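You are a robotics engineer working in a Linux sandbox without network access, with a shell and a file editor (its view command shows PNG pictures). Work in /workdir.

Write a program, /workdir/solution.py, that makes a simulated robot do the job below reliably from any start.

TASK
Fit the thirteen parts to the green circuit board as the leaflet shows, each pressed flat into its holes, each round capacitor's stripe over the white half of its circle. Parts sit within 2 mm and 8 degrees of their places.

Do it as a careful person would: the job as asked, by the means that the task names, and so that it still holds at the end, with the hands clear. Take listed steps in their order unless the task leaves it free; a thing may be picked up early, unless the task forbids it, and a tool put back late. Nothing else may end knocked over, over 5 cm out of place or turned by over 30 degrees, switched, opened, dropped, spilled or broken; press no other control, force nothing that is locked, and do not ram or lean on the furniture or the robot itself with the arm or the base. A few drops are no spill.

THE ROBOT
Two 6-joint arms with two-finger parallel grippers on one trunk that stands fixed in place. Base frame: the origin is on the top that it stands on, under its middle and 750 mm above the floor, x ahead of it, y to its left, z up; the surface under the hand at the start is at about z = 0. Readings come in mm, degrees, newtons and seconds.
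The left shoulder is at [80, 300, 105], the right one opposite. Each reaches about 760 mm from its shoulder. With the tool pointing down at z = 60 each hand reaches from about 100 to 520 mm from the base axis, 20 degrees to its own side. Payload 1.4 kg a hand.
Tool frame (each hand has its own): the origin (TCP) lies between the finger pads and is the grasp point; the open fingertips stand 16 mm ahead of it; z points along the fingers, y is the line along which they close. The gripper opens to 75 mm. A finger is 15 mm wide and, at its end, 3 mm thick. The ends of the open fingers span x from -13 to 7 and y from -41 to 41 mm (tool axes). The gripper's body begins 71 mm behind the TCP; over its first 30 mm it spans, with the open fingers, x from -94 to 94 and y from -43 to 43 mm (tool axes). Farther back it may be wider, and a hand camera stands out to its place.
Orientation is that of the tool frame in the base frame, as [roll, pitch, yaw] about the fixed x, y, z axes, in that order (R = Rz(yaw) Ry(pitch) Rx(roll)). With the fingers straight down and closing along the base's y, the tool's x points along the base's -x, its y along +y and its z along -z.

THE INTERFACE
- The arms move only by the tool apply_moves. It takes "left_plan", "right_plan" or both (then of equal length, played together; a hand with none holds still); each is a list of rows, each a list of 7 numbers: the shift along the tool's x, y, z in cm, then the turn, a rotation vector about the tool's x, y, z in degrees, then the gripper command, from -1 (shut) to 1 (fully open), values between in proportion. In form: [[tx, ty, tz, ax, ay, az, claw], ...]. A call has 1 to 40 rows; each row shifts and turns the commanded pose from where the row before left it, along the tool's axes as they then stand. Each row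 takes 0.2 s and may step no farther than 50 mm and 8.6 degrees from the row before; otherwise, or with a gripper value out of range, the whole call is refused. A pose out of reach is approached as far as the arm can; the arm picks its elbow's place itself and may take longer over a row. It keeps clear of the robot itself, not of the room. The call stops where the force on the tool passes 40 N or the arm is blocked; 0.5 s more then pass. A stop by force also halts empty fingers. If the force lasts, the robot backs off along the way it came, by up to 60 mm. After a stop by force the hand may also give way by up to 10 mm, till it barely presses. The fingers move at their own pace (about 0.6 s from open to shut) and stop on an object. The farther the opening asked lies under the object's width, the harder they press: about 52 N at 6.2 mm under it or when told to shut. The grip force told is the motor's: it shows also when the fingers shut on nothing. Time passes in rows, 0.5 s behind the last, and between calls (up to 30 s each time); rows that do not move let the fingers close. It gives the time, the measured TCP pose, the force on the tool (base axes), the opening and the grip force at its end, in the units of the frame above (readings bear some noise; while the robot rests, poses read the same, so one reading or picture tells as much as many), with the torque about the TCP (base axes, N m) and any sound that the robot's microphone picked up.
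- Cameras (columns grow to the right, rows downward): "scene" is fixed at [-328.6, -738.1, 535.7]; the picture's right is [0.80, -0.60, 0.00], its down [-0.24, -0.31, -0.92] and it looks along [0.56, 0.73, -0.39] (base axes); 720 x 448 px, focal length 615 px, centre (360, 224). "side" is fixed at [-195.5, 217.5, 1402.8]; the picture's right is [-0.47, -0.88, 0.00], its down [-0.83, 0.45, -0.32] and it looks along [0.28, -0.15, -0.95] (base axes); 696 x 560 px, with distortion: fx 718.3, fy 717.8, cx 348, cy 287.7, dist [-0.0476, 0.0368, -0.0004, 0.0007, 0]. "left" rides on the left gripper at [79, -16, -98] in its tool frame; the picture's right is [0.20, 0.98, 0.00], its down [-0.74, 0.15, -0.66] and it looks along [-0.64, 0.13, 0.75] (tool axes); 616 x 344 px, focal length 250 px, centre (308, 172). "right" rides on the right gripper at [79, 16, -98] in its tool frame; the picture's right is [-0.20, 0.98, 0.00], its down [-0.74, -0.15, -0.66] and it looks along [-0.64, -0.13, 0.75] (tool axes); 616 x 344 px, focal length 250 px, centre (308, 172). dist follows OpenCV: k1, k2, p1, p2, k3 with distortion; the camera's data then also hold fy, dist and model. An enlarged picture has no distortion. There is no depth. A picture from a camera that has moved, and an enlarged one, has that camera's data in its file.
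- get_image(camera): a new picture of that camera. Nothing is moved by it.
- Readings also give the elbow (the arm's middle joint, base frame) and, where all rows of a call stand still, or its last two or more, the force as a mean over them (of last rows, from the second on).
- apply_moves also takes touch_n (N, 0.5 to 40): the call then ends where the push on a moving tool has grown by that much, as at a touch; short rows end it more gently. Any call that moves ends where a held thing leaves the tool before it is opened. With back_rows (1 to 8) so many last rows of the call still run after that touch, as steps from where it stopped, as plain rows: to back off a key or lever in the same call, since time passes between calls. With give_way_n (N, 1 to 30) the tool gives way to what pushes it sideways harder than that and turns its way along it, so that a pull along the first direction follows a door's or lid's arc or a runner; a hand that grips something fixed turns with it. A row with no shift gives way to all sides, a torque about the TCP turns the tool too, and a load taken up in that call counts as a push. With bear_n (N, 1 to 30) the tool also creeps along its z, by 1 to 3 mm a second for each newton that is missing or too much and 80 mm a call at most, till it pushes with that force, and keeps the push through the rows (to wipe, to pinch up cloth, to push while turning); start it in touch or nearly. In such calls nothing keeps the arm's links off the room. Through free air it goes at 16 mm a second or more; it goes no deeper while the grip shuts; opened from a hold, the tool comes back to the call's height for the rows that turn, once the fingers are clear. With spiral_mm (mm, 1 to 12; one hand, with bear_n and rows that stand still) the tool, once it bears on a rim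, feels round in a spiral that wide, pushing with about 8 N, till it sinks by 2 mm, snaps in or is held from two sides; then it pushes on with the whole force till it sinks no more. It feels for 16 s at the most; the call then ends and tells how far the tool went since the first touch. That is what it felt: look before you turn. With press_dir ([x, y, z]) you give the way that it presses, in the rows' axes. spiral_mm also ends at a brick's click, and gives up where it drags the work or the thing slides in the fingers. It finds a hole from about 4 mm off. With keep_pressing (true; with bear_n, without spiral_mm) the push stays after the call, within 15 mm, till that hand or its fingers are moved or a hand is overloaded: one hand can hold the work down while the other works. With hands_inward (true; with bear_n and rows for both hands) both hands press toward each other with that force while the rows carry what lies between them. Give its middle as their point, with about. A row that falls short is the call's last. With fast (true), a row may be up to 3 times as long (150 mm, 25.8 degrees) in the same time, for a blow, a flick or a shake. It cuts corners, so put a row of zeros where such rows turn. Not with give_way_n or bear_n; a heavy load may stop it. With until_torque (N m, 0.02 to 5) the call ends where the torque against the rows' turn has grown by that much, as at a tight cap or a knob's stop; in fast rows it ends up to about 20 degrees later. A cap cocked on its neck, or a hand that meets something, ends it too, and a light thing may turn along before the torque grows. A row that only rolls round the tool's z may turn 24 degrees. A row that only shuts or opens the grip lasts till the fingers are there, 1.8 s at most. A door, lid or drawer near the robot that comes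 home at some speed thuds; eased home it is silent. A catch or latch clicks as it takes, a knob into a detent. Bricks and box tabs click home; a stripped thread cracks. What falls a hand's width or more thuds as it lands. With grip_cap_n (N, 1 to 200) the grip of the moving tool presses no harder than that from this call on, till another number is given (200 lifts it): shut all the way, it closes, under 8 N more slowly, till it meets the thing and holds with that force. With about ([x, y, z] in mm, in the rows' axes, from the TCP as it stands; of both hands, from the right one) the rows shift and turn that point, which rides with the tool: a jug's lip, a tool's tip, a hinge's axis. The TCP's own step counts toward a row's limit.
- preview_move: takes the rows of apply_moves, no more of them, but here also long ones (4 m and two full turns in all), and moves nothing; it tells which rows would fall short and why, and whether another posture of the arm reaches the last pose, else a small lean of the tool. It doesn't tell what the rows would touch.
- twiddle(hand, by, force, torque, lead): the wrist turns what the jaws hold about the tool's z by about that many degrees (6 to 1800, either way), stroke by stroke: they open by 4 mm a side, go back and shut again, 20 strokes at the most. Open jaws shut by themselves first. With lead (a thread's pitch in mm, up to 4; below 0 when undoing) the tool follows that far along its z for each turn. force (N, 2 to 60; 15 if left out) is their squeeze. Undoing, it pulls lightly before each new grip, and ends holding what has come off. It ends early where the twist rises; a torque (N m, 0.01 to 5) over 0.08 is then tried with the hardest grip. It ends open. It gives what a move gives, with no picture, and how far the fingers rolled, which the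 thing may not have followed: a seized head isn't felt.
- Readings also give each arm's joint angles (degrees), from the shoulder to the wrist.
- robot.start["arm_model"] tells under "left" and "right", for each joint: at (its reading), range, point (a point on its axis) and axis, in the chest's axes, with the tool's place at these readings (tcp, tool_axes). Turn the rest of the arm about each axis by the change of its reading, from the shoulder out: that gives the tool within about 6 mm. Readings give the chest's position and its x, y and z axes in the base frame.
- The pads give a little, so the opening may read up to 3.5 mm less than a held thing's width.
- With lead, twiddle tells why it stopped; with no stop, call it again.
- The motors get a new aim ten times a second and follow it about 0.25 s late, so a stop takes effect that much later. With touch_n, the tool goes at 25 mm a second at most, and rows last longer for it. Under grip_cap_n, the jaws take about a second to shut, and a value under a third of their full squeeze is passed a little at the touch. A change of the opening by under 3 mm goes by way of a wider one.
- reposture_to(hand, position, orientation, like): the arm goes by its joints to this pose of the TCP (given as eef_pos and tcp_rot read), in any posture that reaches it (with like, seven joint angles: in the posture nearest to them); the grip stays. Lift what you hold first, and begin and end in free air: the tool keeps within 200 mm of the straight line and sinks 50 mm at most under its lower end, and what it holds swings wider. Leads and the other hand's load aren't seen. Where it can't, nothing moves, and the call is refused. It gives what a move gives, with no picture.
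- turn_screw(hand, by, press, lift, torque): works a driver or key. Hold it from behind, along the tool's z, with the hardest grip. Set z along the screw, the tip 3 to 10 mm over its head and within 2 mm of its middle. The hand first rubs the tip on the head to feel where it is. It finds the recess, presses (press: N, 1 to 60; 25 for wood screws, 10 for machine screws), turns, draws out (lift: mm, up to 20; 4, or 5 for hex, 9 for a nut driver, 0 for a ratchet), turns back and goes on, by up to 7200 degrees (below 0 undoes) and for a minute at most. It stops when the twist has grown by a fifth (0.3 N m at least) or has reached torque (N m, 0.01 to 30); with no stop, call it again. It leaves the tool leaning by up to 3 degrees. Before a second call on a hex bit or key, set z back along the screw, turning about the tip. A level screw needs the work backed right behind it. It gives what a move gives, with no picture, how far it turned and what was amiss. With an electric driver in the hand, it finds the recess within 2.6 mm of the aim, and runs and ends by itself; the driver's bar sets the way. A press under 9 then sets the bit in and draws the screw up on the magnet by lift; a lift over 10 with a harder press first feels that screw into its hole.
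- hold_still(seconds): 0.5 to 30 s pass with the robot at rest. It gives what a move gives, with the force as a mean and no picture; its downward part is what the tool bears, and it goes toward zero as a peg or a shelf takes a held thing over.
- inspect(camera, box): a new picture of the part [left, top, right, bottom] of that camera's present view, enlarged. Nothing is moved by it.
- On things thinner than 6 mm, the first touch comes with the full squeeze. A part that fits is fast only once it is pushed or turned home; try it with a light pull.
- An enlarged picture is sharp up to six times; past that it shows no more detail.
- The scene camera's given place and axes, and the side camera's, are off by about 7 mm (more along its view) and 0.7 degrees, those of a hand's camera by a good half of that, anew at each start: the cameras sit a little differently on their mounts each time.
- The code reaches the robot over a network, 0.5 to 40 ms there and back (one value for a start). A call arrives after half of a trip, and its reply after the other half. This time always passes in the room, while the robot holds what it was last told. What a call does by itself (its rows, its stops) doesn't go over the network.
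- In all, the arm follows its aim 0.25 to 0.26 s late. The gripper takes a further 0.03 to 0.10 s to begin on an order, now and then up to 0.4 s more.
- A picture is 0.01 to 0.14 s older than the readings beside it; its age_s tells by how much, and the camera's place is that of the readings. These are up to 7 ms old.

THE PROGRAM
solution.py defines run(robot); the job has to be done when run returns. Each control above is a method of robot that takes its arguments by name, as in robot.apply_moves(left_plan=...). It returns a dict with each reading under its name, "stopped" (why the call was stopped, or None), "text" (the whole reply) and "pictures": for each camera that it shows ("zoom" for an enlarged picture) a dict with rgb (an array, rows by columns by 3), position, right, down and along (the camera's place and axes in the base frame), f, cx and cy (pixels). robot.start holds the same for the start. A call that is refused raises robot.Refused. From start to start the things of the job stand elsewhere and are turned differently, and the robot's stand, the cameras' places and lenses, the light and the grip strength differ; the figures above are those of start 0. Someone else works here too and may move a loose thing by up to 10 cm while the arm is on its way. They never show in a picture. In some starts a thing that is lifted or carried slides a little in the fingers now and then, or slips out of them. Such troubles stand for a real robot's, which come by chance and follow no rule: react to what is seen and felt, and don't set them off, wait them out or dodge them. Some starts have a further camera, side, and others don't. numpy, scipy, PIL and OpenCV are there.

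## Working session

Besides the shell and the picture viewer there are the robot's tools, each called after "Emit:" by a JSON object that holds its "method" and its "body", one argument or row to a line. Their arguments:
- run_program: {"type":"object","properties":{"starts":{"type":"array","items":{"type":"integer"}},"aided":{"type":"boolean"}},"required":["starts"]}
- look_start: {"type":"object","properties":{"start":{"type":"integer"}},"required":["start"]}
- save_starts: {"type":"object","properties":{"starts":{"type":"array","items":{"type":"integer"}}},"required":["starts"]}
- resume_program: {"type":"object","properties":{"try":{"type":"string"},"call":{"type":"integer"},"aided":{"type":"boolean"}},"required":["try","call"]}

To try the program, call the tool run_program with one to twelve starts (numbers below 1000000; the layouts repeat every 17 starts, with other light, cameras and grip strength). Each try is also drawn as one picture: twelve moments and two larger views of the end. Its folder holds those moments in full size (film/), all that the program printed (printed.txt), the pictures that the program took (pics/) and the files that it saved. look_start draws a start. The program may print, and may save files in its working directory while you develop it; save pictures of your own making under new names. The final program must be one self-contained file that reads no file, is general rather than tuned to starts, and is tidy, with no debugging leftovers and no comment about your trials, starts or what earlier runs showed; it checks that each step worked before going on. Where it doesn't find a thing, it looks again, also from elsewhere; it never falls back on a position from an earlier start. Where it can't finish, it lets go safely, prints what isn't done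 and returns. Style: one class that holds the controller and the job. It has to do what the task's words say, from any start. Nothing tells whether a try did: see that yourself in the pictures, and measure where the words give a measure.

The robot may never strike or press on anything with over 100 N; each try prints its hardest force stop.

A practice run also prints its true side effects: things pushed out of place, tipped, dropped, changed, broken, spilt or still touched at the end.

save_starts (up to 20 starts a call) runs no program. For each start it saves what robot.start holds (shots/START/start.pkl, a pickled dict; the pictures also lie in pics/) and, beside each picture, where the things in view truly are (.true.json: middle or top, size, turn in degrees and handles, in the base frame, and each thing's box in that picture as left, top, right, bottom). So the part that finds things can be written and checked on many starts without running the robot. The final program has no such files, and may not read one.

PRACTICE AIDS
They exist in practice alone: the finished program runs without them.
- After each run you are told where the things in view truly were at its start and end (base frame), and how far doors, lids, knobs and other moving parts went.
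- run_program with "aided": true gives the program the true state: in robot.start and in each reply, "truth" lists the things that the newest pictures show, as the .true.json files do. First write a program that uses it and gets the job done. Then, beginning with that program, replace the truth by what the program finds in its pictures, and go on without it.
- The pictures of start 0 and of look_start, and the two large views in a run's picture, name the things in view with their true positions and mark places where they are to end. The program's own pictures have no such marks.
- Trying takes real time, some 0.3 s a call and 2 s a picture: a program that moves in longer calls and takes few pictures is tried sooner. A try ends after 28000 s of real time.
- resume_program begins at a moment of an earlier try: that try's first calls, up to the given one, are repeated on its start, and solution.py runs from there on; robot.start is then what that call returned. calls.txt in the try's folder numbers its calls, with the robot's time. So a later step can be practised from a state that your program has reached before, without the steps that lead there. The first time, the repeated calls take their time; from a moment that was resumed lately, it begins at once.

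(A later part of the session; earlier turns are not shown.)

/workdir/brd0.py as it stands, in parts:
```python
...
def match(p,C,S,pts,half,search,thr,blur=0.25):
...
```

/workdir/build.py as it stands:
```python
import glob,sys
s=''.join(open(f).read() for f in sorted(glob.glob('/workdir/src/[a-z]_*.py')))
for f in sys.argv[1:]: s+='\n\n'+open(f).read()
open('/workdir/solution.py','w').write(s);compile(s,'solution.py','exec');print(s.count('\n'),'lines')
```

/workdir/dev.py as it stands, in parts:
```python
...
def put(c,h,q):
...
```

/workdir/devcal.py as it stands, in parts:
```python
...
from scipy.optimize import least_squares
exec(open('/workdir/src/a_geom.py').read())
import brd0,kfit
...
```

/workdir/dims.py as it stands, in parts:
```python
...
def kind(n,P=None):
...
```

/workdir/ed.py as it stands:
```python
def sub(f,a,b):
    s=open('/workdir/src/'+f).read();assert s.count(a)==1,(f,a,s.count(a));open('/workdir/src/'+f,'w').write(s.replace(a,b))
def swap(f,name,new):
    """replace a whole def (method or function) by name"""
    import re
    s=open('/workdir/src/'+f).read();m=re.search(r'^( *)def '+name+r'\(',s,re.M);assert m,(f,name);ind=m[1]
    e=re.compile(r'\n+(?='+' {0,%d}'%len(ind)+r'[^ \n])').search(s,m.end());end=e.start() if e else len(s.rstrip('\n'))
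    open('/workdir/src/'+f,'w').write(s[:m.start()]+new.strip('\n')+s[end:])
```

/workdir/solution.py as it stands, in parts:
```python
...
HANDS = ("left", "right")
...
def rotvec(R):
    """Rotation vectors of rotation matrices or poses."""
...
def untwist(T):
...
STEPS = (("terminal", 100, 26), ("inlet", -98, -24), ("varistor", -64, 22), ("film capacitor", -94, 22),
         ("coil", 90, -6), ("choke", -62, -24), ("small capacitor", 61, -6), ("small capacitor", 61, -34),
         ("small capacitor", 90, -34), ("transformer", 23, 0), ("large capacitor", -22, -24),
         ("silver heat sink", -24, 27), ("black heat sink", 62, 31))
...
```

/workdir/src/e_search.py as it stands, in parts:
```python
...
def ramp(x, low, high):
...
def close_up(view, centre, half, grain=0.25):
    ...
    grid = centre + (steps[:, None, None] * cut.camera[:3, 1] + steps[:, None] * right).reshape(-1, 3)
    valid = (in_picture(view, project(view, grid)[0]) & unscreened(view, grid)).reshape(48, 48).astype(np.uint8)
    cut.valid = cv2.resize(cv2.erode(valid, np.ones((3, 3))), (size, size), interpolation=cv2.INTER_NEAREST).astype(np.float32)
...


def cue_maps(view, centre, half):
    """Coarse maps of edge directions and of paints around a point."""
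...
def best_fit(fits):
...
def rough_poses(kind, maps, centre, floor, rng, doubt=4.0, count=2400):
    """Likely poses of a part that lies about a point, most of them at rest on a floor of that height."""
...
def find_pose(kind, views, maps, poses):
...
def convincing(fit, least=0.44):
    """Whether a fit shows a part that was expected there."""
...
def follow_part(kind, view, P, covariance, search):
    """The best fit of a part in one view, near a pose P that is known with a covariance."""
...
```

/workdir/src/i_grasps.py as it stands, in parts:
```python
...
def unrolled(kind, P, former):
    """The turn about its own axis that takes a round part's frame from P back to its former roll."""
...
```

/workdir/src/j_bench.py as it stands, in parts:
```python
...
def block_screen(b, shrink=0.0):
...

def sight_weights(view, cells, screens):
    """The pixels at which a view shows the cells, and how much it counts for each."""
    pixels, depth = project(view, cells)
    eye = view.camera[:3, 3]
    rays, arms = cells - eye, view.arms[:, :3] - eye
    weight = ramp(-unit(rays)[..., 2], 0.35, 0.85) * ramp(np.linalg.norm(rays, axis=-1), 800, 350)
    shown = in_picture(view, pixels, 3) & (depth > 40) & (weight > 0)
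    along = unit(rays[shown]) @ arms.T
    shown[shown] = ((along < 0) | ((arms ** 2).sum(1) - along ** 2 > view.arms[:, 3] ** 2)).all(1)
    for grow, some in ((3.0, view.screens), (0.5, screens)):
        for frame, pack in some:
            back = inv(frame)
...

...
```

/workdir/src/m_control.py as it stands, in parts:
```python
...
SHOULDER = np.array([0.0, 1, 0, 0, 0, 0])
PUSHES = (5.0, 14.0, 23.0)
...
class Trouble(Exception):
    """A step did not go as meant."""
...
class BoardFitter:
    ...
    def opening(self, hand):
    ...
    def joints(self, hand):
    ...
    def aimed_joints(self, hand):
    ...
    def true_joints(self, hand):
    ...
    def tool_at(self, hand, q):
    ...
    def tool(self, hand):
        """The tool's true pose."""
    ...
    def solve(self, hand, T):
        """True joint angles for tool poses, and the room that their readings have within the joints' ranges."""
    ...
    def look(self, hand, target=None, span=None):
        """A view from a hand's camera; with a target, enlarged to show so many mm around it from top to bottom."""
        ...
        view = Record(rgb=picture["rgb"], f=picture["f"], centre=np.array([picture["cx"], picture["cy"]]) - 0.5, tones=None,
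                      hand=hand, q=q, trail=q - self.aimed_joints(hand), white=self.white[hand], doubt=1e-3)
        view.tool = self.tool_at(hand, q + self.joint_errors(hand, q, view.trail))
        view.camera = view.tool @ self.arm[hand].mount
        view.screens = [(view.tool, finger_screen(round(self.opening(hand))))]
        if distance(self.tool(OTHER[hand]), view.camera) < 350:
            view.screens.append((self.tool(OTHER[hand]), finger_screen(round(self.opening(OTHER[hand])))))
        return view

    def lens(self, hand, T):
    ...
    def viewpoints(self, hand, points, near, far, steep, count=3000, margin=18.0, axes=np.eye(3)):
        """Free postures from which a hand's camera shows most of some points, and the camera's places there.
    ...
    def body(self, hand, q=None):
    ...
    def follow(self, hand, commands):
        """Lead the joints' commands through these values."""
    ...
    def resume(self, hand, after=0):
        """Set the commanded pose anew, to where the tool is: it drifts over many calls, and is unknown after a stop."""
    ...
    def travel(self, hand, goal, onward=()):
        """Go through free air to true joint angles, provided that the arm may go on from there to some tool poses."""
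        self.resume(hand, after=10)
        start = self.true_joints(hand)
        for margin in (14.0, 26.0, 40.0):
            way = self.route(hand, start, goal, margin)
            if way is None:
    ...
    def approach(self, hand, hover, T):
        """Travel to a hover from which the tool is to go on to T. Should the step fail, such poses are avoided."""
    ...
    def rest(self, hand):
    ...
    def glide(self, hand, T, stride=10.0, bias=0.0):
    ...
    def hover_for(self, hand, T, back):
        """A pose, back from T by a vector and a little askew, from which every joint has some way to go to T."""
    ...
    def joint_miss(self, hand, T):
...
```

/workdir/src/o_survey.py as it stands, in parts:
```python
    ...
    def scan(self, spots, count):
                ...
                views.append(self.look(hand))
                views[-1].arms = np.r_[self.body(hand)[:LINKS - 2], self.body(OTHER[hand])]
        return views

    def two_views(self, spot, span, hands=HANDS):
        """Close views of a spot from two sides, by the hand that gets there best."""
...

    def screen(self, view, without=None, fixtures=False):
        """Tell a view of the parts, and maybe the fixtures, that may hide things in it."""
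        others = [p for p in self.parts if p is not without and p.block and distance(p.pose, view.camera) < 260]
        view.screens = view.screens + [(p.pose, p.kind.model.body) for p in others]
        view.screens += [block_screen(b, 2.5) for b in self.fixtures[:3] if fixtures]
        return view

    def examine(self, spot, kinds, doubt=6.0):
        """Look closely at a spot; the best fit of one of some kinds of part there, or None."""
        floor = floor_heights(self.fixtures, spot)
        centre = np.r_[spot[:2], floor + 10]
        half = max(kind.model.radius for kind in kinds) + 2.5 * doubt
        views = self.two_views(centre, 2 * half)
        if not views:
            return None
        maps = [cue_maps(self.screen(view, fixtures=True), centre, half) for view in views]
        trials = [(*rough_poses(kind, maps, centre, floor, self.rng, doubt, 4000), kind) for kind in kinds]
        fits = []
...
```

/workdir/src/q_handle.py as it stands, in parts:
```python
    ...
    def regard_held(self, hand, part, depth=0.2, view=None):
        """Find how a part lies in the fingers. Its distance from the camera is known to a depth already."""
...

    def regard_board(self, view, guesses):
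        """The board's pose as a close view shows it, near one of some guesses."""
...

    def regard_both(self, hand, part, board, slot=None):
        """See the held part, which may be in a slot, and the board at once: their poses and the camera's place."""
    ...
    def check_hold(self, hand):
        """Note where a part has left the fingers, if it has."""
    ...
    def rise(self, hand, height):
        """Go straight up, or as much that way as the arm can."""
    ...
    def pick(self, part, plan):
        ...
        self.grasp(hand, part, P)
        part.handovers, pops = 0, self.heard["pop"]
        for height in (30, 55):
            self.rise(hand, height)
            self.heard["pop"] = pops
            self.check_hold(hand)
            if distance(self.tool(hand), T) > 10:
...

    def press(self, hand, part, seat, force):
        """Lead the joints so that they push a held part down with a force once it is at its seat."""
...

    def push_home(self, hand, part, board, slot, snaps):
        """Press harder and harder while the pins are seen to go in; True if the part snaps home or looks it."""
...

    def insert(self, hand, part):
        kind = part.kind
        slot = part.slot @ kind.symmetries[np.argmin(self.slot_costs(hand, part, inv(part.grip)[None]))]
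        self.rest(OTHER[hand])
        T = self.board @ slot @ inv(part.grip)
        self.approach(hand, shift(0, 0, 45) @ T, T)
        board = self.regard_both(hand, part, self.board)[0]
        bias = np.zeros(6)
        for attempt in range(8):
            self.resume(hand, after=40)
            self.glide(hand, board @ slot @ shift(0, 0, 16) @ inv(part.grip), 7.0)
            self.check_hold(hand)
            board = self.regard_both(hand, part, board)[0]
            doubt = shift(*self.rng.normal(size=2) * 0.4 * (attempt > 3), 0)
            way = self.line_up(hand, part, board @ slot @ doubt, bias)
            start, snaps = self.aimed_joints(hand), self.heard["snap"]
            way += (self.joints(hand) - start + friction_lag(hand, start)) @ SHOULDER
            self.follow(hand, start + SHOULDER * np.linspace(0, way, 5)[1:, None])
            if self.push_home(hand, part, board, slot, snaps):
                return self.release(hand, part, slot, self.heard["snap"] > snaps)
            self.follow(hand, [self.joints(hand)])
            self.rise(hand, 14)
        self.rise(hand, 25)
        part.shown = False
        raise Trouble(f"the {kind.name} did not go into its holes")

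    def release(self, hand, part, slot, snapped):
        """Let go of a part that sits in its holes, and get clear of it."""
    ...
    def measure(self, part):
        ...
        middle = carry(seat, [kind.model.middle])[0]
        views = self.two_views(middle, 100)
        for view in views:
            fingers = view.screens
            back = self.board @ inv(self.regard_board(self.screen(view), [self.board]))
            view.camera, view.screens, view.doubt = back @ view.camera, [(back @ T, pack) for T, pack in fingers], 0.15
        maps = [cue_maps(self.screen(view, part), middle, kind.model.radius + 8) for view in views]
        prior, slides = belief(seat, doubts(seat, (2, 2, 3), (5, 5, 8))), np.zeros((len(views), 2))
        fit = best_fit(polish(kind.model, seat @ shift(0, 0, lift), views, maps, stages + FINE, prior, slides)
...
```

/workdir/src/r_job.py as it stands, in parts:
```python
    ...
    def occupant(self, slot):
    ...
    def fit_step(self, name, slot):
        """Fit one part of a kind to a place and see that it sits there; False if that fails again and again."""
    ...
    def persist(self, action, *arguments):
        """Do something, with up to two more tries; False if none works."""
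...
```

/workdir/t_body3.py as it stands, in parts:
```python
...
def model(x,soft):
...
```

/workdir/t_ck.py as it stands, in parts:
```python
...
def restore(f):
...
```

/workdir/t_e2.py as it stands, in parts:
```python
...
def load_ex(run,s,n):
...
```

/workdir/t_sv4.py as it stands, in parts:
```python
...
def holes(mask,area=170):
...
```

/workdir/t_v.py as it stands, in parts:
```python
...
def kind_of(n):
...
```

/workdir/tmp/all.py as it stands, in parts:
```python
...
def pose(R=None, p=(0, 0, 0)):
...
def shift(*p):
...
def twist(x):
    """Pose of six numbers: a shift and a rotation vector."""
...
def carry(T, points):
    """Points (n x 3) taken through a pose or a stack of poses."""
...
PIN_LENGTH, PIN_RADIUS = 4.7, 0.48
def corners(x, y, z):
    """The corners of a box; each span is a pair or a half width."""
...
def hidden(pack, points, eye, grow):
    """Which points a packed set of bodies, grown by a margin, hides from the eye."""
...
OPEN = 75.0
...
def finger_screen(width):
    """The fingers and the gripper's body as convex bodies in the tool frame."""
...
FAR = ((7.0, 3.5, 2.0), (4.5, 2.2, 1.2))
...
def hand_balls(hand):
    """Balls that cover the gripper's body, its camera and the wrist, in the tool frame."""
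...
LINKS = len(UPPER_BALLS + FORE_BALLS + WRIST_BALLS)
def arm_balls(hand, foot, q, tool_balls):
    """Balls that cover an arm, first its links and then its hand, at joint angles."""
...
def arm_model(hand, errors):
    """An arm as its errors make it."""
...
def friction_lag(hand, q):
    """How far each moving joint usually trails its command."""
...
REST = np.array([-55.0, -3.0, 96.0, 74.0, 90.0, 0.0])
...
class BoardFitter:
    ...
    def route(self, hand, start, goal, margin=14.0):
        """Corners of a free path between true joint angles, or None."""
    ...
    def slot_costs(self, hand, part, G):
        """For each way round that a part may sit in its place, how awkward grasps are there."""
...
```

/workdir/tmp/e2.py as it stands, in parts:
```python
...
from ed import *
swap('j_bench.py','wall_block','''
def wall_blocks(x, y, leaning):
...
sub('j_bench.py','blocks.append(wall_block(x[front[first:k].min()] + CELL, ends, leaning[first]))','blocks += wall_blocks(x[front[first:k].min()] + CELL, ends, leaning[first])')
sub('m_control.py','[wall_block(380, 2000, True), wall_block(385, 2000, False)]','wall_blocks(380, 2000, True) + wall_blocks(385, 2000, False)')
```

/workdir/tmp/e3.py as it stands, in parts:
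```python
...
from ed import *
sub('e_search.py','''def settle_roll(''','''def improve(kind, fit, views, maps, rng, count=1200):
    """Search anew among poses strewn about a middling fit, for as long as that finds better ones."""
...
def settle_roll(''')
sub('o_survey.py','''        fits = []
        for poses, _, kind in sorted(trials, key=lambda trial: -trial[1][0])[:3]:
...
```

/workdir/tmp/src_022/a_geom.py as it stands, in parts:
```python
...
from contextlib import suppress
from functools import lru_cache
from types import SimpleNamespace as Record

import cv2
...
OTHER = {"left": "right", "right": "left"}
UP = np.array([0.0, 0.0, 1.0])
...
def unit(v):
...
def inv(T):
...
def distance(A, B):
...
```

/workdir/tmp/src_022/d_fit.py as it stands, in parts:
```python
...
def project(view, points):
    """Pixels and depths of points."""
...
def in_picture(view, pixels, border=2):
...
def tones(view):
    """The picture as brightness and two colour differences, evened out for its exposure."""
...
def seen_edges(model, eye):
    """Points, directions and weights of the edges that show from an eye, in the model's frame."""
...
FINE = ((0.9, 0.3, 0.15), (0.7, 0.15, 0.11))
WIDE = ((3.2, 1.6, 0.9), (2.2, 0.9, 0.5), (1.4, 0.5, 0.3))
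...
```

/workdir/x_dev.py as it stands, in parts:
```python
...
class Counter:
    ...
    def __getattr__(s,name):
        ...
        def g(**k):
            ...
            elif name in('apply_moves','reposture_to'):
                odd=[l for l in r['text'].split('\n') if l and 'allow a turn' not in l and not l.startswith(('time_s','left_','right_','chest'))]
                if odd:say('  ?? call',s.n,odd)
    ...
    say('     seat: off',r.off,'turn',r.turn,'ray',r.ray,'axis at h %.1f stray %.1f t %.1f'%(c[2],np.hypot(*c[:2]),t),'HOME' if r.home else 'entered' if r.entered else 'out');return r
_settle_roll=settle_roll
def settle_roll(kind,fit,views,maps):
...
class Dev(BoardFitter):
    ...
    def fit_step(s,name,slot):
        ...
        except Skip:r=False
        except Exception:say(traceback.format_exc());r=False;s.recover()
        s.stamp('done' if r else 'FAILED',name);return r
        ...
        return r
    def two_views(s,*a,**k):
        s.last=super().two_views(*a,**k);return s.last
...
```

```bash
cd /workdir && export OMP_NUM_THREADS=1
cat > t_e3.py <<'EOF'
from t_e2 import *
d=load_ex('025',39,201);k=kind_of('black heat sink');floor=d['floor'];centre=np.r_[d['spot'][:2],floor+10];views=d['views'];half=45
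maps=[cue_maps(v,centre,half) for v in views]
def improve2(kind,fit,views,maps,rng):
    for _ in range(4):
        if not 0.28<fit.support<0.62:break
        mid=carry(fit.pose,[kind.model.middle])[0]
        poses=shift(mid)@twist(rng.normal(size=(14,6))*(2.5,2.5,2.5,5,5,5))@shift(-mid)@fit.pose
        former,fit=fit,best_fit([fit,find_pose(kind,views,maps,poses)])
        if fit.score<former.score+5:break
    return fit
for seed in range(10):
    rng=np.random.default_rng(seed);t=time.time();p,sc=rough_poses(k,maps,centre,floor,rng,6.,4000);f=find_pose(k,views,maps,p);t1=time.time();g=improve2(k,f,views,maps,rng);print(seed,'%.2f %.2f %.0f'%(f.support,f.colour,f.score),'->','%.2f %.2f %.0f'%(g.support,g.colour,g.score),g.pose[2,:3],carry(g.pose,[k.centre])[0],g.slides.ravel(),'%.2f %.2f'%(t1-t,time.time()-t1))
EOF
python3 t_e3.py
```

```text
0 0.42 0.78 217 -> 0.60 0.88 390 [0.44 0.9  0.08] [ 383.84 -152.5    11.69] [ 0.28  0.26 -0.46  0.12] 0.77 2.18
1 0.44 0.79 246 -> 0.60 0.88 389 [0.44 0.9  0.08] [ 383.84 -152.5    11.7 ] [ 0.28  0.26 -0.46  0.11] 0.44 1.52
2 0.35 0.76 197 -> 0.35 0.76 197 [-0.42  0.9   0.07] [ 380.82 -154.2    12.05] [ 0.01 -0.3   0.4  -0.24] 0.47 0.75
3 0.55 0.87 344 -> 0.60 0.88 388 [0.44 0.9  0.08] [ 383.83 -152.5    11.66] [ 0.27  0.27 -0.47  0.13] 0.42 1.46
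4 0.56 0.90 364 -> 0.60 0.88 389 [0.44 0.9  0.08] [ 383.84 -152.5    11.69] [ 0.28  0.26 -0.46  0.11] 0.42 1.48
5 0.44 0.79 245 -> 0.60 0.88 390 [0.44 0.9  0.08] [ 383.84 -152.5    11.7 ] [ 0.28  0.26 -0.46  0.11] 0.44 1.44
6 0.50 0.89 313 -> 0.60 0.88 389 [0.44 0.9  0.08] [ 383.84 -152.5    11.7 ] [ 0.28  0.26 -0.46  0.11] 0.41 1.49
7 0.60 0.88 388 -> 0.60 0.88 389 [0.43 0.9  0.08] [ 383.84 -152.5    11.69] [ 0.28  0.26 -0.46  0.12] 0.43 0.73
8 0.44 0.78 242 -> 0.60 0.88 390 [0.44 0.9  0.08] [ 383.84 -152.5    11.7 ] [ 0.28  0.26 -0.46  0.11] 0.42 1.54
9 0.31 0.88 181 -> 0.60 0.88 387 [0.44 0.9  0.08] [ 383.83 -152.5    11.67] [ 0.28  0.27 -0.47  0.13] 0.43 2.69
```

```bash
cd /workdir && cat > tmp/e4.py <<'EOF'
import sys;sys.path.insert(0,'/workdir')
from ed import *
swap('e_search.py','improve','''
def improve(kind, fit, views, maps, rng):
    """Start anew from poses strewn about a middling fit, for as long as that finds better ones."""
    for _ in range(4):
        if not 0.28 < fit.support < 0.62:
            break
        middle = carry(fit.pose, [kind.model.middle])[0]
        poses = shift(middle) @ twist(rng.normal(size=(14, 6)) * (2.5, 2.5, 2.5, 5, 5, 5)) @ shift(-middle) @ fit.pose
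        former, fit = fit, best_fit([fit, find_pose(kind, views, maps, poses)])
        if fit.score < former.score + 5:
            break
    return fit
''')
swap('d_fit.py','unscreened','''
def unscreened(view, points, grow=0.6):
    """Which points neither the balls nor the convex bodies that a view knows of hide from it."""
    eye = view.camera[:3, 3]
    balls = view.balls[:, :3] - eye
    along = np.clip(unit(points - eye) @ balls.T, 0, np.linalg.norm(points - eye, axis=1)[:, None])
    clear = ((balls ** 2).sum(1) - along ** 2 > view.balls[:, 3] ** 2).all(1)
    for frame, pack in view.screens:
        back = inv(frame)
        clear[clear] = ~hidden(pack, carry(back, points[clear]), carry(back, [eye])[0], grow)
    return clear


def screened(view, screens):
    """A view with some more bodies that hide things in it."""
    return Record(**{**vars(view), "tones": tones(view), "screens": view.screens + list(screens)})
''')
swap('j_bench.py','sight_weights','''
def sight_weights(view, cells, screens):
    """The pixels at which a view shows the cells, and how much it counts for each."""
    pixels, depth = project(view, cells)
    rays = cells - view.camera[:3, 3]
    weight = ramp(-unit(rays)[..., 2], 0.35, 0.85) * ramp(np.linalg.norm(rays, axis=-1), 800, 350)
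    shown = in_picture(view, pixels, 3) & (depth > 40) & (weight > 0)
    shown[shown] = unscreened(view, cells[shown], 3.0)
    shown[shown] = unscreened(Record(camera=view.camera, balls=view.balls[:0], screens=screens), cells[shown])
    return pixels, weight * shown
''')
sub('m_control.py','''        view.screens = [(view.tool, finger_screen(round(self.opening(hand))))]
        if distance(self.tool(OTHER[hand]), view.camera) < 350:
            view.screens.append((self.tool(OTHER[hand]), finger_screen(round(self.opening(OTHER[hand])))))
        return view
''','''        view.screens = [self.fingers(hand, view.tool), self.fingers(OTHER[hand], self.tool(OTHER[hand]))]
        view.balls = np.r_[self.body(hand)[:LINKS - 2], self.shadow(OTHER[hand], self.true_joints(OTHER[hand]))]
        return view

    def fingers(self, hand, T):
        return T, finger_screen(round(self.opening(hand)))

    def shadow(self, hand, q):
        """Balls that cover an arm but for its fingers."""
        return arm_balls(hand, self.arm[hand].foot, q, hand_balls(hand))
''')
sub('o_survey.py','''                views[-1].arms = np.r_[self.body(hand)[:LINKS - 2], self.body(OTHER[hand])]
''','')
swap('o_survey.py','screen','''
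    def screen(self, view, without=None, fixtures=False):
        """A view with the parts, and maybe the fixtures, that may hide things in it."""
        screens = [block_screen(b, 2.5) for b in self.fixtures[:3] if fixtures]
        for part in self.parts:
            pixel, depth = project(view, carry(part.pose, [part.kind.model.middle])[0])
            if part is not without and part.block and in_picture(view, pixel, -1.3 * part.kind.model.radius * view.f / max(depth, 40)):
                screens.append((part.pose, part.kind.model.body))
        return screened(view, screens)
''')
sub('o_survey.py','''        views = self.two_views(centre, 2 * half)
        if not views:
            return None
        maps = [cue_maps(self.screen(view, fixtures=True), centre, half) for view in views]
''','''        views = [self.screen(view, fixtures=True) for view in self.two_views(centre, 2 * half)]
        if not views:
            return None
        maps = [cue_maps(view, centre, half) for view in views]
''')
sub('m_control.py','''        self.resume(hand, after=10)
        start = self.true_joints(hand)
''','''        self.resume(hand, after=10)
        self.arm[hand] = arm_model(hand, self.arm[hand].errors)
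        start = self.true_joints(hand)
''')
swap('q_handle.py','regard_board','''
    def register(self, view, hiding=(), slid=np.zeros(3)):
        """Set a close view right by the board's print, and with it its arm's pose until that travels on.

        The print may also seem to have slid by some vector.
        """
        seen, fits = screened(self.screen(view), hiding), []
        guesses = [self.board] + [shift(slid) @ self.board] * bool(slid.any())
        for stages, guess in product((WIDE, FAR + WIDE), guesses):
            prior = belief(guess, doubts(guess, (2.5, 2.5, 2.5), (0.3, 0.3, 0.4)))
            fits += filter(None, [refine(self.print_model, guess, [seen], stages + FINE, prior)])
            if fits and fits[-1].support > 0.6:
                break
        fit = max(fits, key=lambda fit: fit.support, default=None)
        if not fit or fit.support < 0.45 or fit.length < 40:
            raise Trouble("the board's print doesn't show")
        back, arm = self.board @ inv(fit.pose), self.arm[view.hand]
        arm.foot, view.tool, view.camera, view.doubt = back @ arm.foot, back @ view.tool, back @ view.camera, 0.12
        view.screens = [self.fingers(view.hand, view.tool), *view.screens[1:]]
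        return fit
''')
swap('q_handle.py','regard_both','''
    def regard_site(self, hand, part, site, pushing=False):
        """See a held part and the board at once, with the other hand's camera too if that watches: the part's pose and the eye's."""
        model, foot = part.kind.model, self.arm[hand].foot
        view = self.look(hand, carry(self.tool(hand) @ part.grip, [[0, 0, 4]])[0], 95)
        P = self.regard_held(hand, part, view=self.screen(view))
        self.register(view, [(P, model.body)], (P - site.seat)[:3, 3] * (pushing, pushing, 0))
        site.crossed = False
        with suppress(Trouble):
            if site.watched:
                self.regard_across(part, view)
                site.crossed = True
        if pushing:
            self.arm[hand].foot = foot
        return view.tool @ part.grip, view.camera

    def regard_across(self, part, own):
        """Find, by the other hand's camera, how far a held part is from the camera that took a registered view of it."""
        kind, P = part.kind, own.tool @ part.grip
        middle = carry(P, [kind.model.middle])[0]
        side = self.look(OTHER[own.hand], middle - 8 * UP, 105)
        self.register(side, [(P, kind.model.body)])
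        views = [self.screen(own), self.screen(side)]
        ray = unit(middle - own.camera[:3, 3])
        covariance = doubts(P, (0.3, 0.3, 0.3), (1.2, 1.2, 1.2 + 5 * kind.round))
        covariance[:3, :3] += 9 * np.outer(ray, ray)
        first = follow_part(kind, views[1], P, covariance, 5)
        fit = convincing(first, 0.4) and refine(kind.model, first.pose, views, FINE, belief(P, covariance))
        if not fit:
            raise Trouble(f"the {kind.name} doesn't show from the side")
        part.grip = inv(own.tool) @ fit.pose @ unrolled(kind, fit.pose, P)

    def lookouts(self, hand, part, seat, count=70):
        """Postures from which the other hand's camera tells best how far from this hand's camera a part at its seat is."""
        other, model, T = OTHER[hand], part.kind.model, seat @ inv(part.grip)
        middle = carry(seat, [model.middle])[0]
        ray = unit(middle - (T @ self.arm[hand].mount)[:3, 3])
        self.width[other] = OPEN
        q, eyes = self.viewpoints(other, corners(25, 25, 10) + middle, 150, 620, (24, 75), 24000, 30.0)
        near = ramp(np.linalg.norm(eyes - middle, axis=1), 800, 230)
        chosen = np.argsort(-near * np.linalg.norm(np.cross(unit(eyes - middle), ray), axis=1) * self.rng.uniform(0.5, 1, len(q)))[:count]
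        view = Record(balls=self.shadow(hand, self.solve(hand, T)[0]))
        view.screens = [self.fingers(hand, T)] + [(p.pose, p.kind.model.body) for p in self.parts if p.fitted]
        lines = carry(self.board, self.print_model.edges[::4, :3])
        lines, worth = lines[np.linalg.norm(lines - middle, axis=1) < 80], []
        for eye in eyes[chosen]:
            view.camera = shift(eye)
            points, along, weight = seen_edges(model, carry(inv(seat), [eye])[0])
            points = carry(seat, points)
            telling = weight * (unit(np.cross(along @ seat[:3, :3].T, points - eye)) @ ray) ** 2 @ unscreened(view, points)
            worth.append(np.tanh(telling / 30) * np.tanh(unscreened(view, lines).sum() * unit(eye - middle)[2] / 50))
        return q[chosen], unit(eyes[chosen] - middle), near[chosen] * worth

    def post_watcher(self, hand, part, site):
        """Bring the other hand's camera to where it shows a held part over its seat, if that can be done."""
        q, outlooks, worth = self.lookouts(hand, part, site.seat)
        for _ in range(min(4, len(q))):
            k = np.argmax(worth)
            worth *= 1 - 0.7 * ramp(outlooks @ outlooks[k], 0.93, 0.99)
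            with suppress(NoWay):
                self.travel(OTHER[hand], q[k])
                site.watched = True
                self.regard_site(hand, part, site)
                if site.crossed:
                    return
''')
sub('a_geom.py','from functools import lru_cache\n','from functools import lru_cache\nfrom itertools import product\n')
swap('i_grasps.py','seating','''
def seating(kind, seat, P, eye, unsure):
    """How a held part that is pushed against its seat stands there; its distance from the eye is unsure by so much."""
    E = inv(seat) @ P
    ray = unit(E[:3, 3] - (inv(seat) @ eye)[:3, 3])
    moved = carry(E, kind.tips) - kind.tips + np.linspace(-unsure, unsure, 41)[:, None, None] * ray
    stray, height = np.linalg.norm(moved[..., :2].mean(1), axis=-1), moved[..., 2].mean(1)
    tilt = np.degrees(np.arccos(min(E[2, 2], 1.0)))
    return Record(entered=((stray < 0.9) & (height < 3.6)).any(), deep=((stray < 0.9) & (height < 2.0)).any(),
                  home=(stray < 0.9).any() and (height < 0.8).all() and tilt < 4)
''')
swap('q_handle.py','line_up','''
    def landing(self, hand, part, seat, q):
        """How far the shoulder must turn from true joint angles to lower the pins to the board, the pace of that, and their miss."""
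        def tips(q):
            return carry(inv(seat) @ self.tool_at(hand, q) @ part.grip, part.kind.tips)

        sink = (tips(q) - tips(q + SHOULDER))[:, 2].mean()
        way = tips(q)[:, 2].min() / sink
        return Record(way=way, sink=sink, miss=np.linalg.norm((tips(q + SHOULDER * way) - part.kind.tips)[:, :2], axis=1).max())

    def line_up(self, hand, part, site, doubt):
        """Poise the pins so that the shoulder alone can lower them into their holes.

        Joints stick and slip on small moves, so the hand comes in anew until it lands well. Gives the shoulder's way to go.
        """
        seat, askew = site.seat @ doubt, None
        for attempt in range(14):
            q = self.solve(hand, seat @ shift(0, 0, PIN_LENGTH) @ inv(part.grip))[0]
            poised = self.tool_at(hand, q - SHOULDER * 4.5 / self.landing(hand, part, seat, q).sink)
            askew = inv(poised) @ self.hover_for(hand, poised, 9 * UP) if askew is None else askew
            self.glide(hand, poised @ askew)
            self.glide(hand, poised, 5.0, site.bias)
            tolerance = 0.45 + 0.05 * attempt
            site.bias = np.clip(site.bias + max(0.7 - 0.1 * attempt, 0.35) * self.joint_miss(hand, poised), -1.5, 1.5)
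            if self.landing(hand, part, seat, self.true_joints(hand)).miss < tolerance + 0.15:
                self.regard_site(hand, part, site)
            landing = self.landing(hand, part, seat, self.true_joints(hand))
            if landing.miss < tolerance + 0.1:
                break
        return landing.way + 2.0 / landing.sink
''')
swap('q_handle.py','push_home','''
    def push_home(self, hand, part, site, snaps):
        """Press harder and harder while the pins are seen to go in; True if the part snaps home or looks it."""
        for force in PUSHES:
            self.press(hand, part, site.seat, force)
            if self.heard["snap"] > snaps:
                if force > PUSHES[0]:
                    return True
                continue
            P, eye = self.regard_site(hand, part, site, True)
            state = seating(part.kind, site.seat, P, eye, 0.3 if site.crossed else 3.0)
            if not (state.entered if force == PUSHES[0] else state.deep):
                return False
        return state.home
''')
swap('q_handle.py','insert','''
    def insert(self, hand, part):
        kind = part.kind
        slot = part.slot @ kind.symmetries[np.argmin(self.slot_costs(hand, part, inv(part.grip)[None]))]
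        site = Record(seat=self.board @ slot, watched=False, crossed=False, bias=np.zeros(6))
        self.rest(OTHER[hand])
        self.approach(hand, shift(0, 0, 45) @ site.seat @ inv(part.grip), site.seat @ inv(part.grip))
        self.regard_site(hand, part, site)
        for attempt in range(8):
            self.resume(hand, after=40)
            self.glide(hand, shift(0, 0, 16) @ site.seat @ inv(part.grip), 7.0)
            self.check_hold(hand)
            self.regard_site(hand, part, site)
            if not site.crossed and attempt % 3 == 0:
                self.post_watcher(hand, part, site)
            way = self.line_up(hand, part, site, shift(*self.rng.normal(size=2) * (0.35 if site.crossed else 0.8) * (attempt > 2), 0))
            start, snaps = self.aimed_joints(hand), self.heard["snap"]
            way += (self.joints(hand) - start + friction_lag(hand, start)) @ SHOULDER
            self.follow(hand, start + SHOULDER * np.linspace(0, way, 5)[1:, None])
            if self.push_home(hand, part, site, snaps):
                return self.release(hand, part, slot, self.heard["snap"] > snaps)
            self.follow(hand, [self.joints(hand)])
            self.rise(hand, 14)
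        self.rise(hand, 25)
        part.shown = False
        raise Trouble(f"the {kind.name} did not go into its holes")
''')
sub('q_handle.py','''        views = self.two_views(middle, 100)
        for view in views:
            fingers = view.screens
            back = self.board @ inv(self.regard_board(self.screen(view), [self.board]))
            view.camera, view.screens, view.doubt = back @ view.camera, [(back @ T, pack) for T, pack in fingers], 0.15
        maps = [cue_maps(self.screen(view, part), middle, kind.model.radius + 8) for view in views]
''','''        views = self.two_views(middle, 100)
        for view in views:
            self.register(view)
        views = [self.screen(view, part) for view in views]
        maps = [cue_maps(view, middle, kind.model.radius + 8) for view in views]
''')
sub('q_handle.py','''        part.handovers, pops = 0, self.heard["pop"]
        for height in (30, 55):
            self.rise(hand, height)
            self.heard["pop"] = pops
''','''        part.handovers = 0
        for height in (30, 55):
            self.rise(hand, height)
''')
EOF
python3 tmp/e4.py; grep -n "self.screen(" src/*.py
```

```text
src/o_survey.py:77:        views = [self.screen(view, fixtures=True) for view in self.two_views(centre, 2 * half)]
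src/q_handle.py:10:        view = self.screen(self.view_of(hand, part, P, 8 + search), part, fixtures=True)
src/q_handle.py:42:        seen, fits = screened(self.screen(view), hiding), []
src/q_handle.py:61:        P = self.regard_held(hand, part, view=self.screen(view))
src/q_handle.py:78:        views = [self.screen(own), self.screen(side)]
src/q_handle.py:386:        views = [self.screen(view, part) for view in views]
```

```bash
cd /workdir && cat > tmp/e5.py <<'EOF'
import sys;sys.path.insert(0,'/workdir')
from ed import *
sub('m_control.py','white=self.white[hand], doubt=1e-3)','white=self.white[hand], foot=self.arm[hand].foot, doubt=1e-3)')
sub('q_handle.py','''        back, arm = self.board @ inv(fit.pose), self.arm[view.hand]
        arm.foot, view.tool, view.camera, view.doubt = back @ arm.foot, back @ view.tool, back @ view.camera, 0.12
''','''        self.arm[view.hand].foot, view.tool, view.camera = self.board @ inv(fit.pose) @ np.array([view.foot, view.tool, view.camera])
        view.doubt = 0.12
''')
swap('r_job.py','work','''
    def go_over(self, steps):
        """See to it that each of some places has its part, looking anew at those that are there."""
        for name, slot in steps:
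            if self.occupant(slot):
                self.occupant(slot).sure = False
            self.fit_step(name, slot)
            self.persist(self.empty_hands)

    def work(self):
        steps = [(name, shift(u, v, 0)) for name, u, v in STEPS]
        if self.persist(self.withdraw) and self.persist(self.prepare):
            for count, step in enumerate(steps):
                pops = self.heard["pop"]
                self.go_over([step])
                if self.heard["pop"] > pops:
                    for part in self.parts:
                        part.snapped = False
                    self.go_over([step for step in steps[:count] if self.occupant(step[1])])
            for _ in range(3):
                heard = dict(self.heard)
                self.go_over(steps)
                if self.heard == heard:
                    break
        for hand in HANDS:
            self.persist(self.rest, hand)
        undone = [name for name, slot in steps if not self.occupant(slot)]
        print("Not fitted: " + ", ".join(undone) if undone else "All parts are fitted.")
''')
s=open('/workdir/x_dev.py').read()
def rep(a,b):
    global s
    assert s.count(a)==1,a
    s=s.replace(a,b)
rep("if l and 'allow a turn' not in l","if l and 'allow a turn' not in l and 'so far' not in l")
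rep(s[s.index('def seating(kind'):s.index('_settle_roll=')],'''def seating(kind,seat,P,eye,unsure):
    r=_seating(kind,seat,P,eye,unsure);E=inv(seat)@P
    say('     seat: off',(carry(E,kind.tips)-kind.tips).mean(0),'turn',rotvec(E),'unsure',unsure,'HOME' if r.home else 'deep' if r.deep else 'entered' if r.entered else 'out');return r
''')
rep(s[s.index('    def line_up('):s.index('    def press(')],'''    def line_up(s,h,part,site,doubt):
        n=s.robot.n;r=super().line_up(h,part,site,doubt);l=s.landing(h,part,site.seat,s.true_joints(h));say('    line_up calls',s.robot.n-n,'miss %.2f way %.1f'%(l.miss,l.way*l.sink),'bias',site.bias);return r
    def regard_across(s,part,own):
        g=part.grip;m=[part.kind.model.middle]
        try:super().regard_across(part,own)
        except Trouble as t:say('     across failed',t);raise
        ray=unit(carry(own.tool@g,m)[0]-own.camera[:3,3]);d=(carry(own.tool@part.grip,m)-carry(own.tool@g,m))[0]
        say('     across depth %.2f side %.2f'%(d@ray,np.linalg.norm(d-ray*(d@ray))),'turn',rotvec(inv(g)@part.grip))
    def lookouts(s,h,part,seat):
        r=super().lookouts(h,part,seat);say('    lookouts',len(r[0]),np.sort(r[2])[::-1][:3]);return r
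''')
rep(s[s.index('    def regard_board('):s.index('    def two_views(')],'''    def register(s,view,*a):
        c=view.camera;d=slim(view)
        try:r=super().register(view,*a)
        except Trouble:
            pickle.dump(dict(view=d,args=a,board=s.board,screens=s.screen(view).screens),open('v/bo%04d.pkl'%view.n,'wb'));raise
        d=untwist(inv(s.board)@view.camera@inv(c)@s.board)
        if np.abs(d).max()>1.0 or r.support<.6:say('     #%d board'%view.n,view.hand,d,'sup %.2f len %.0f dist %.0f'%(r.support,r.length,distance(c,s.board)))
        return r
''')
open('/workdir/x_dev.py','w').write(s)
EOF
python3 tmp/e5.py; echo '{"troubles":10,"step_limit":900,"limit":3200}' > opt.json; python3 build.py x_dev.py; python3 -m pyflakes solution.py 2>/dev/null | head
```

```text
2860 lines
```

```bash
cd /workdir && export OMP_NUM_THREADS=1 && sed -i "s/except Exception:say(traceback.format_exc());r=False;s.recover()/except Exception:say(traceback.format_exc());raise SystemExit('bug')/" x_dev.py && python3 build.py x_dev.py && grep -n "insert" runs/025_start3[5-9]/log.txt | head -8 && cat > t_lo.py <<'EOF'
from t_ck import *
import time,re
for s in (35,36,37,38,39,40):
  for l in open(f'runs/025_start{s}/log.txt'):
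    m=re.match(r'\[(\d+) .*\] insert (\w+)',l)
    if m:
        c=restore(f'runs/025_start{s}/v/ck{int(m[1]):04d}.pkl');h=m[2];p=c.held[h]
        slot=p.slot@p.kind.symmetries[np.argmin(c.slot_costs(h,p,inv(p.grip)[None]))];seat=c.board@slot
        put(c,h,c.solve(h,shift(0,0,16)@seat@inv(p.grip))[0]);put(c,OTHER[h],REST)
        t=time.time();q,o,w=c.lookouts(h,p,seat);k=np.argmax(w);eye=(c.tool_at(OTHER[h],q[k])@c.arm[OTHER[h]].mount)[:3,3];own=unit((c.tool(h)@c.arm[h].mount)[:3,3]-seat[:3,3])
        print(s,h,p.kind.name,seat[:3,3].round(),len(q),'worth %.2f'%w[k],'dist %.0f'%np.linalg.norm(eye-seat[:3,3]),'elev %.0f'%np.degrees(np.arcsin(o[k,2])),'sep %.0f'%np.degrees(np.arccos(own@o[k])),'t %.1f'%(time.time()-t),c.route(OTHER[h],REST,q[k]) is not None)
EOF
python3 t_lo.py
```

```text
2860 lines
runs/025_start35/log.txt:87:[405 448s cpu 48] insert left tip [-0.1  0.  12.6] z [-0.    0.01 -1.  ]
runs/025_start35/log.txt:117:[463 529s cpu 51] insert right tip [ 2.9 -0.3 13.2] z [-0.17 -0.01 -0.99]
runs/025_start35/log.txt:150:[517 603s cpu 55] insert left tip [-4.5 -0.4 19.3] z [ 0.14 -0.01 -0.99]
runs/025_start36/log.txt:82:[443 540s cpu 48] insert left tip [-0.1 -0.7 15.3] z [ 0. -0. -1.]
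runs/025_start36/log.txt:124:[518 636s cpu 54] insert right tip [ 0.1  3.2 14.8] z [ 0. -0. -1.]
runs/025_start36/log.txt:190:  TROUBLE Trouble the small capacitor did not go into its holes @ ['advance', 'bring', 'bring', 'insert', 'insert']
runs/025_start37/log.txt:60:[431 494s cpu 45] insert right tip [ 1.3  0.1 12.5] z [ 0.14 -0.01 -0.99]
runs/025_start37/log.txt:83:[478 558s cpu 47] insert left tip [-0.1 -0.1 11.5] z [-0. -0. -1.]
35 left large capacitor [258.  50.  22.] 70 worth 0.76 dist 265 elev 25 sep 62 t 0.2 True
35 right silver heat sink [309.  52.  22.] 70 worth 0.89 dist 249 elev 41 sep 79 t 0.3 True
35 left black heat sink [313. -34.  22.] 70 worth 0.90 dist 270 elev 41 sep 75 t 0.4 True
36 left small capacitor [270.  71.  22.] 70 worth 0.61 dist 301 elev 26 sep 55 t 0.1 True
36 right small capacitor [242.  71.  22.] 33 worth 0.57 dist 312 elev 30 sep 48 t 0.1 True
37 right coil [269.  43.  22.] 48 worth 0.66 dist 388 elev 41 sep 84 t 0.1 True
37 left large capacitor [251. 155.  22.] 70 worth 0.77 dist 297 elev 33 sep 51 t 0.2 True
37 left black heat sink [306.  71.  22.] 70 worth 0.79 dist 330 elev 39 sep 60 t 0.4 True
38 left film capacitor [294. 520.  22.] 56 worth 0.61 dist 366 elev 27 sep 67 t 0.1 True
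38 left large capacitor [248. 449.  22.] 70 worth 0.72 dist 293 elev 27 sep 71 t 0.2 True
38 left black heat sink [302. 364.  22.] 70 worth 0.79 dist 318 elev 31 sep 42 t 0.3 True
39 right coil [271.  85.  22.] 2 worth 0.41 dist 319 elev 51 sep 54 t 0.1 True
39 left silver heat sink [306. 198.  22.] 70 worth 0.88 dist 280 elev 28 sep 69 t 0.4 True
40 left small capacitor [ 263. -133.   22.] 24 worth 0.78 dist 272 elev 26 sep 61 t 0.1 True
40 right small capacitor [ 235. -133.   22.] 70 worth 0.62 dist 371 elev 30 sep 89 t 0.2 True
40 right small capacitor [ 235. -133.   22.] 70 worth 0.59 dist 330 elev 27 sep 104 t 0.2 True
```

```bash
cd /workdir && export OMP_NUM_THREADS=1 && sed -i 's/(24, 75), 24000, 30.0)/(24, 75), 60000, 28.0)/' src/q_handle.py && python3 t_lo.py | cut -c1-110 && python3 build.py x_dev.py
```

```text
35 left large capacitor [258.  50.  22.] 70 worth 0.76 dist 260 elev 27 sep 63 t 0.3 True
35 right silver heat sink [309.  52.  22.] 70 worth 0.89 dist 279 elev 37 sep 74 t 0.5 True
35 left black heat sink [313. -34.  22.] 70 worth 0.87 dist 286 elev 33 sep 66 t 0.5 True
36 left small capacitor [270.  71.  22.] 70 worth 0.65 dist 251 elev 30 sep 77 t 0.3 True
36 right small capacitor [242.  71.  22.] 70 worth 0.56 dist 362 elev 40 sep 52 t 0.3 True
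37 right coil [269.  43.  22.] 70 worth 0.71 dist 341 elev 34 sep 90 t 0.2 True
37 left large capacitor [251. 155.  22.] 70 worth 0.75 dist 328 elev 27 sep 89 t 0.3 True
37 left black heat sink [306.  71.  22.] 70 worth 0.81 dist 301 elev 30 sep 66 t 0.5 True
38 left film capacitor [294. 520.  22.] 70 worth 0.63 dist 322 elev 26 sep 56 t 0.1 True
38 left large capacitor [248. 449.  22.] 70 worth 0.74 dist 316 elev 29 sep 74 t 0.2 True
38 left black heat sink [302. 364.  22.] 70 worth 0.83 dist 302 elev 34 sep 41 t 0.4 True
39 right coil [271.  85.  22.] 17 worth 0.53 dist 422 elev 25 sep 87 t 0.2 True
39 left silver heat sink [306. 198.  22.] 70 worth 0.84 dist 302 elev 28 sep 78 t 0.5 True
40 left small capacitor [ 263. -133.   22.] 44 worth 0.89 dist 254 elev 55 sep 79 t 0.2 True
40 right small capacitor [ 235. -133.   22.] 70 worth 0.60 dist 370 elev 25 sep 95 t 0.3 True
40 right small capacitor [ 235. -133.   22.] 70 worth 0.63 dist 305 elev 26 sep 103 t 0.3 True
2860 lines
```

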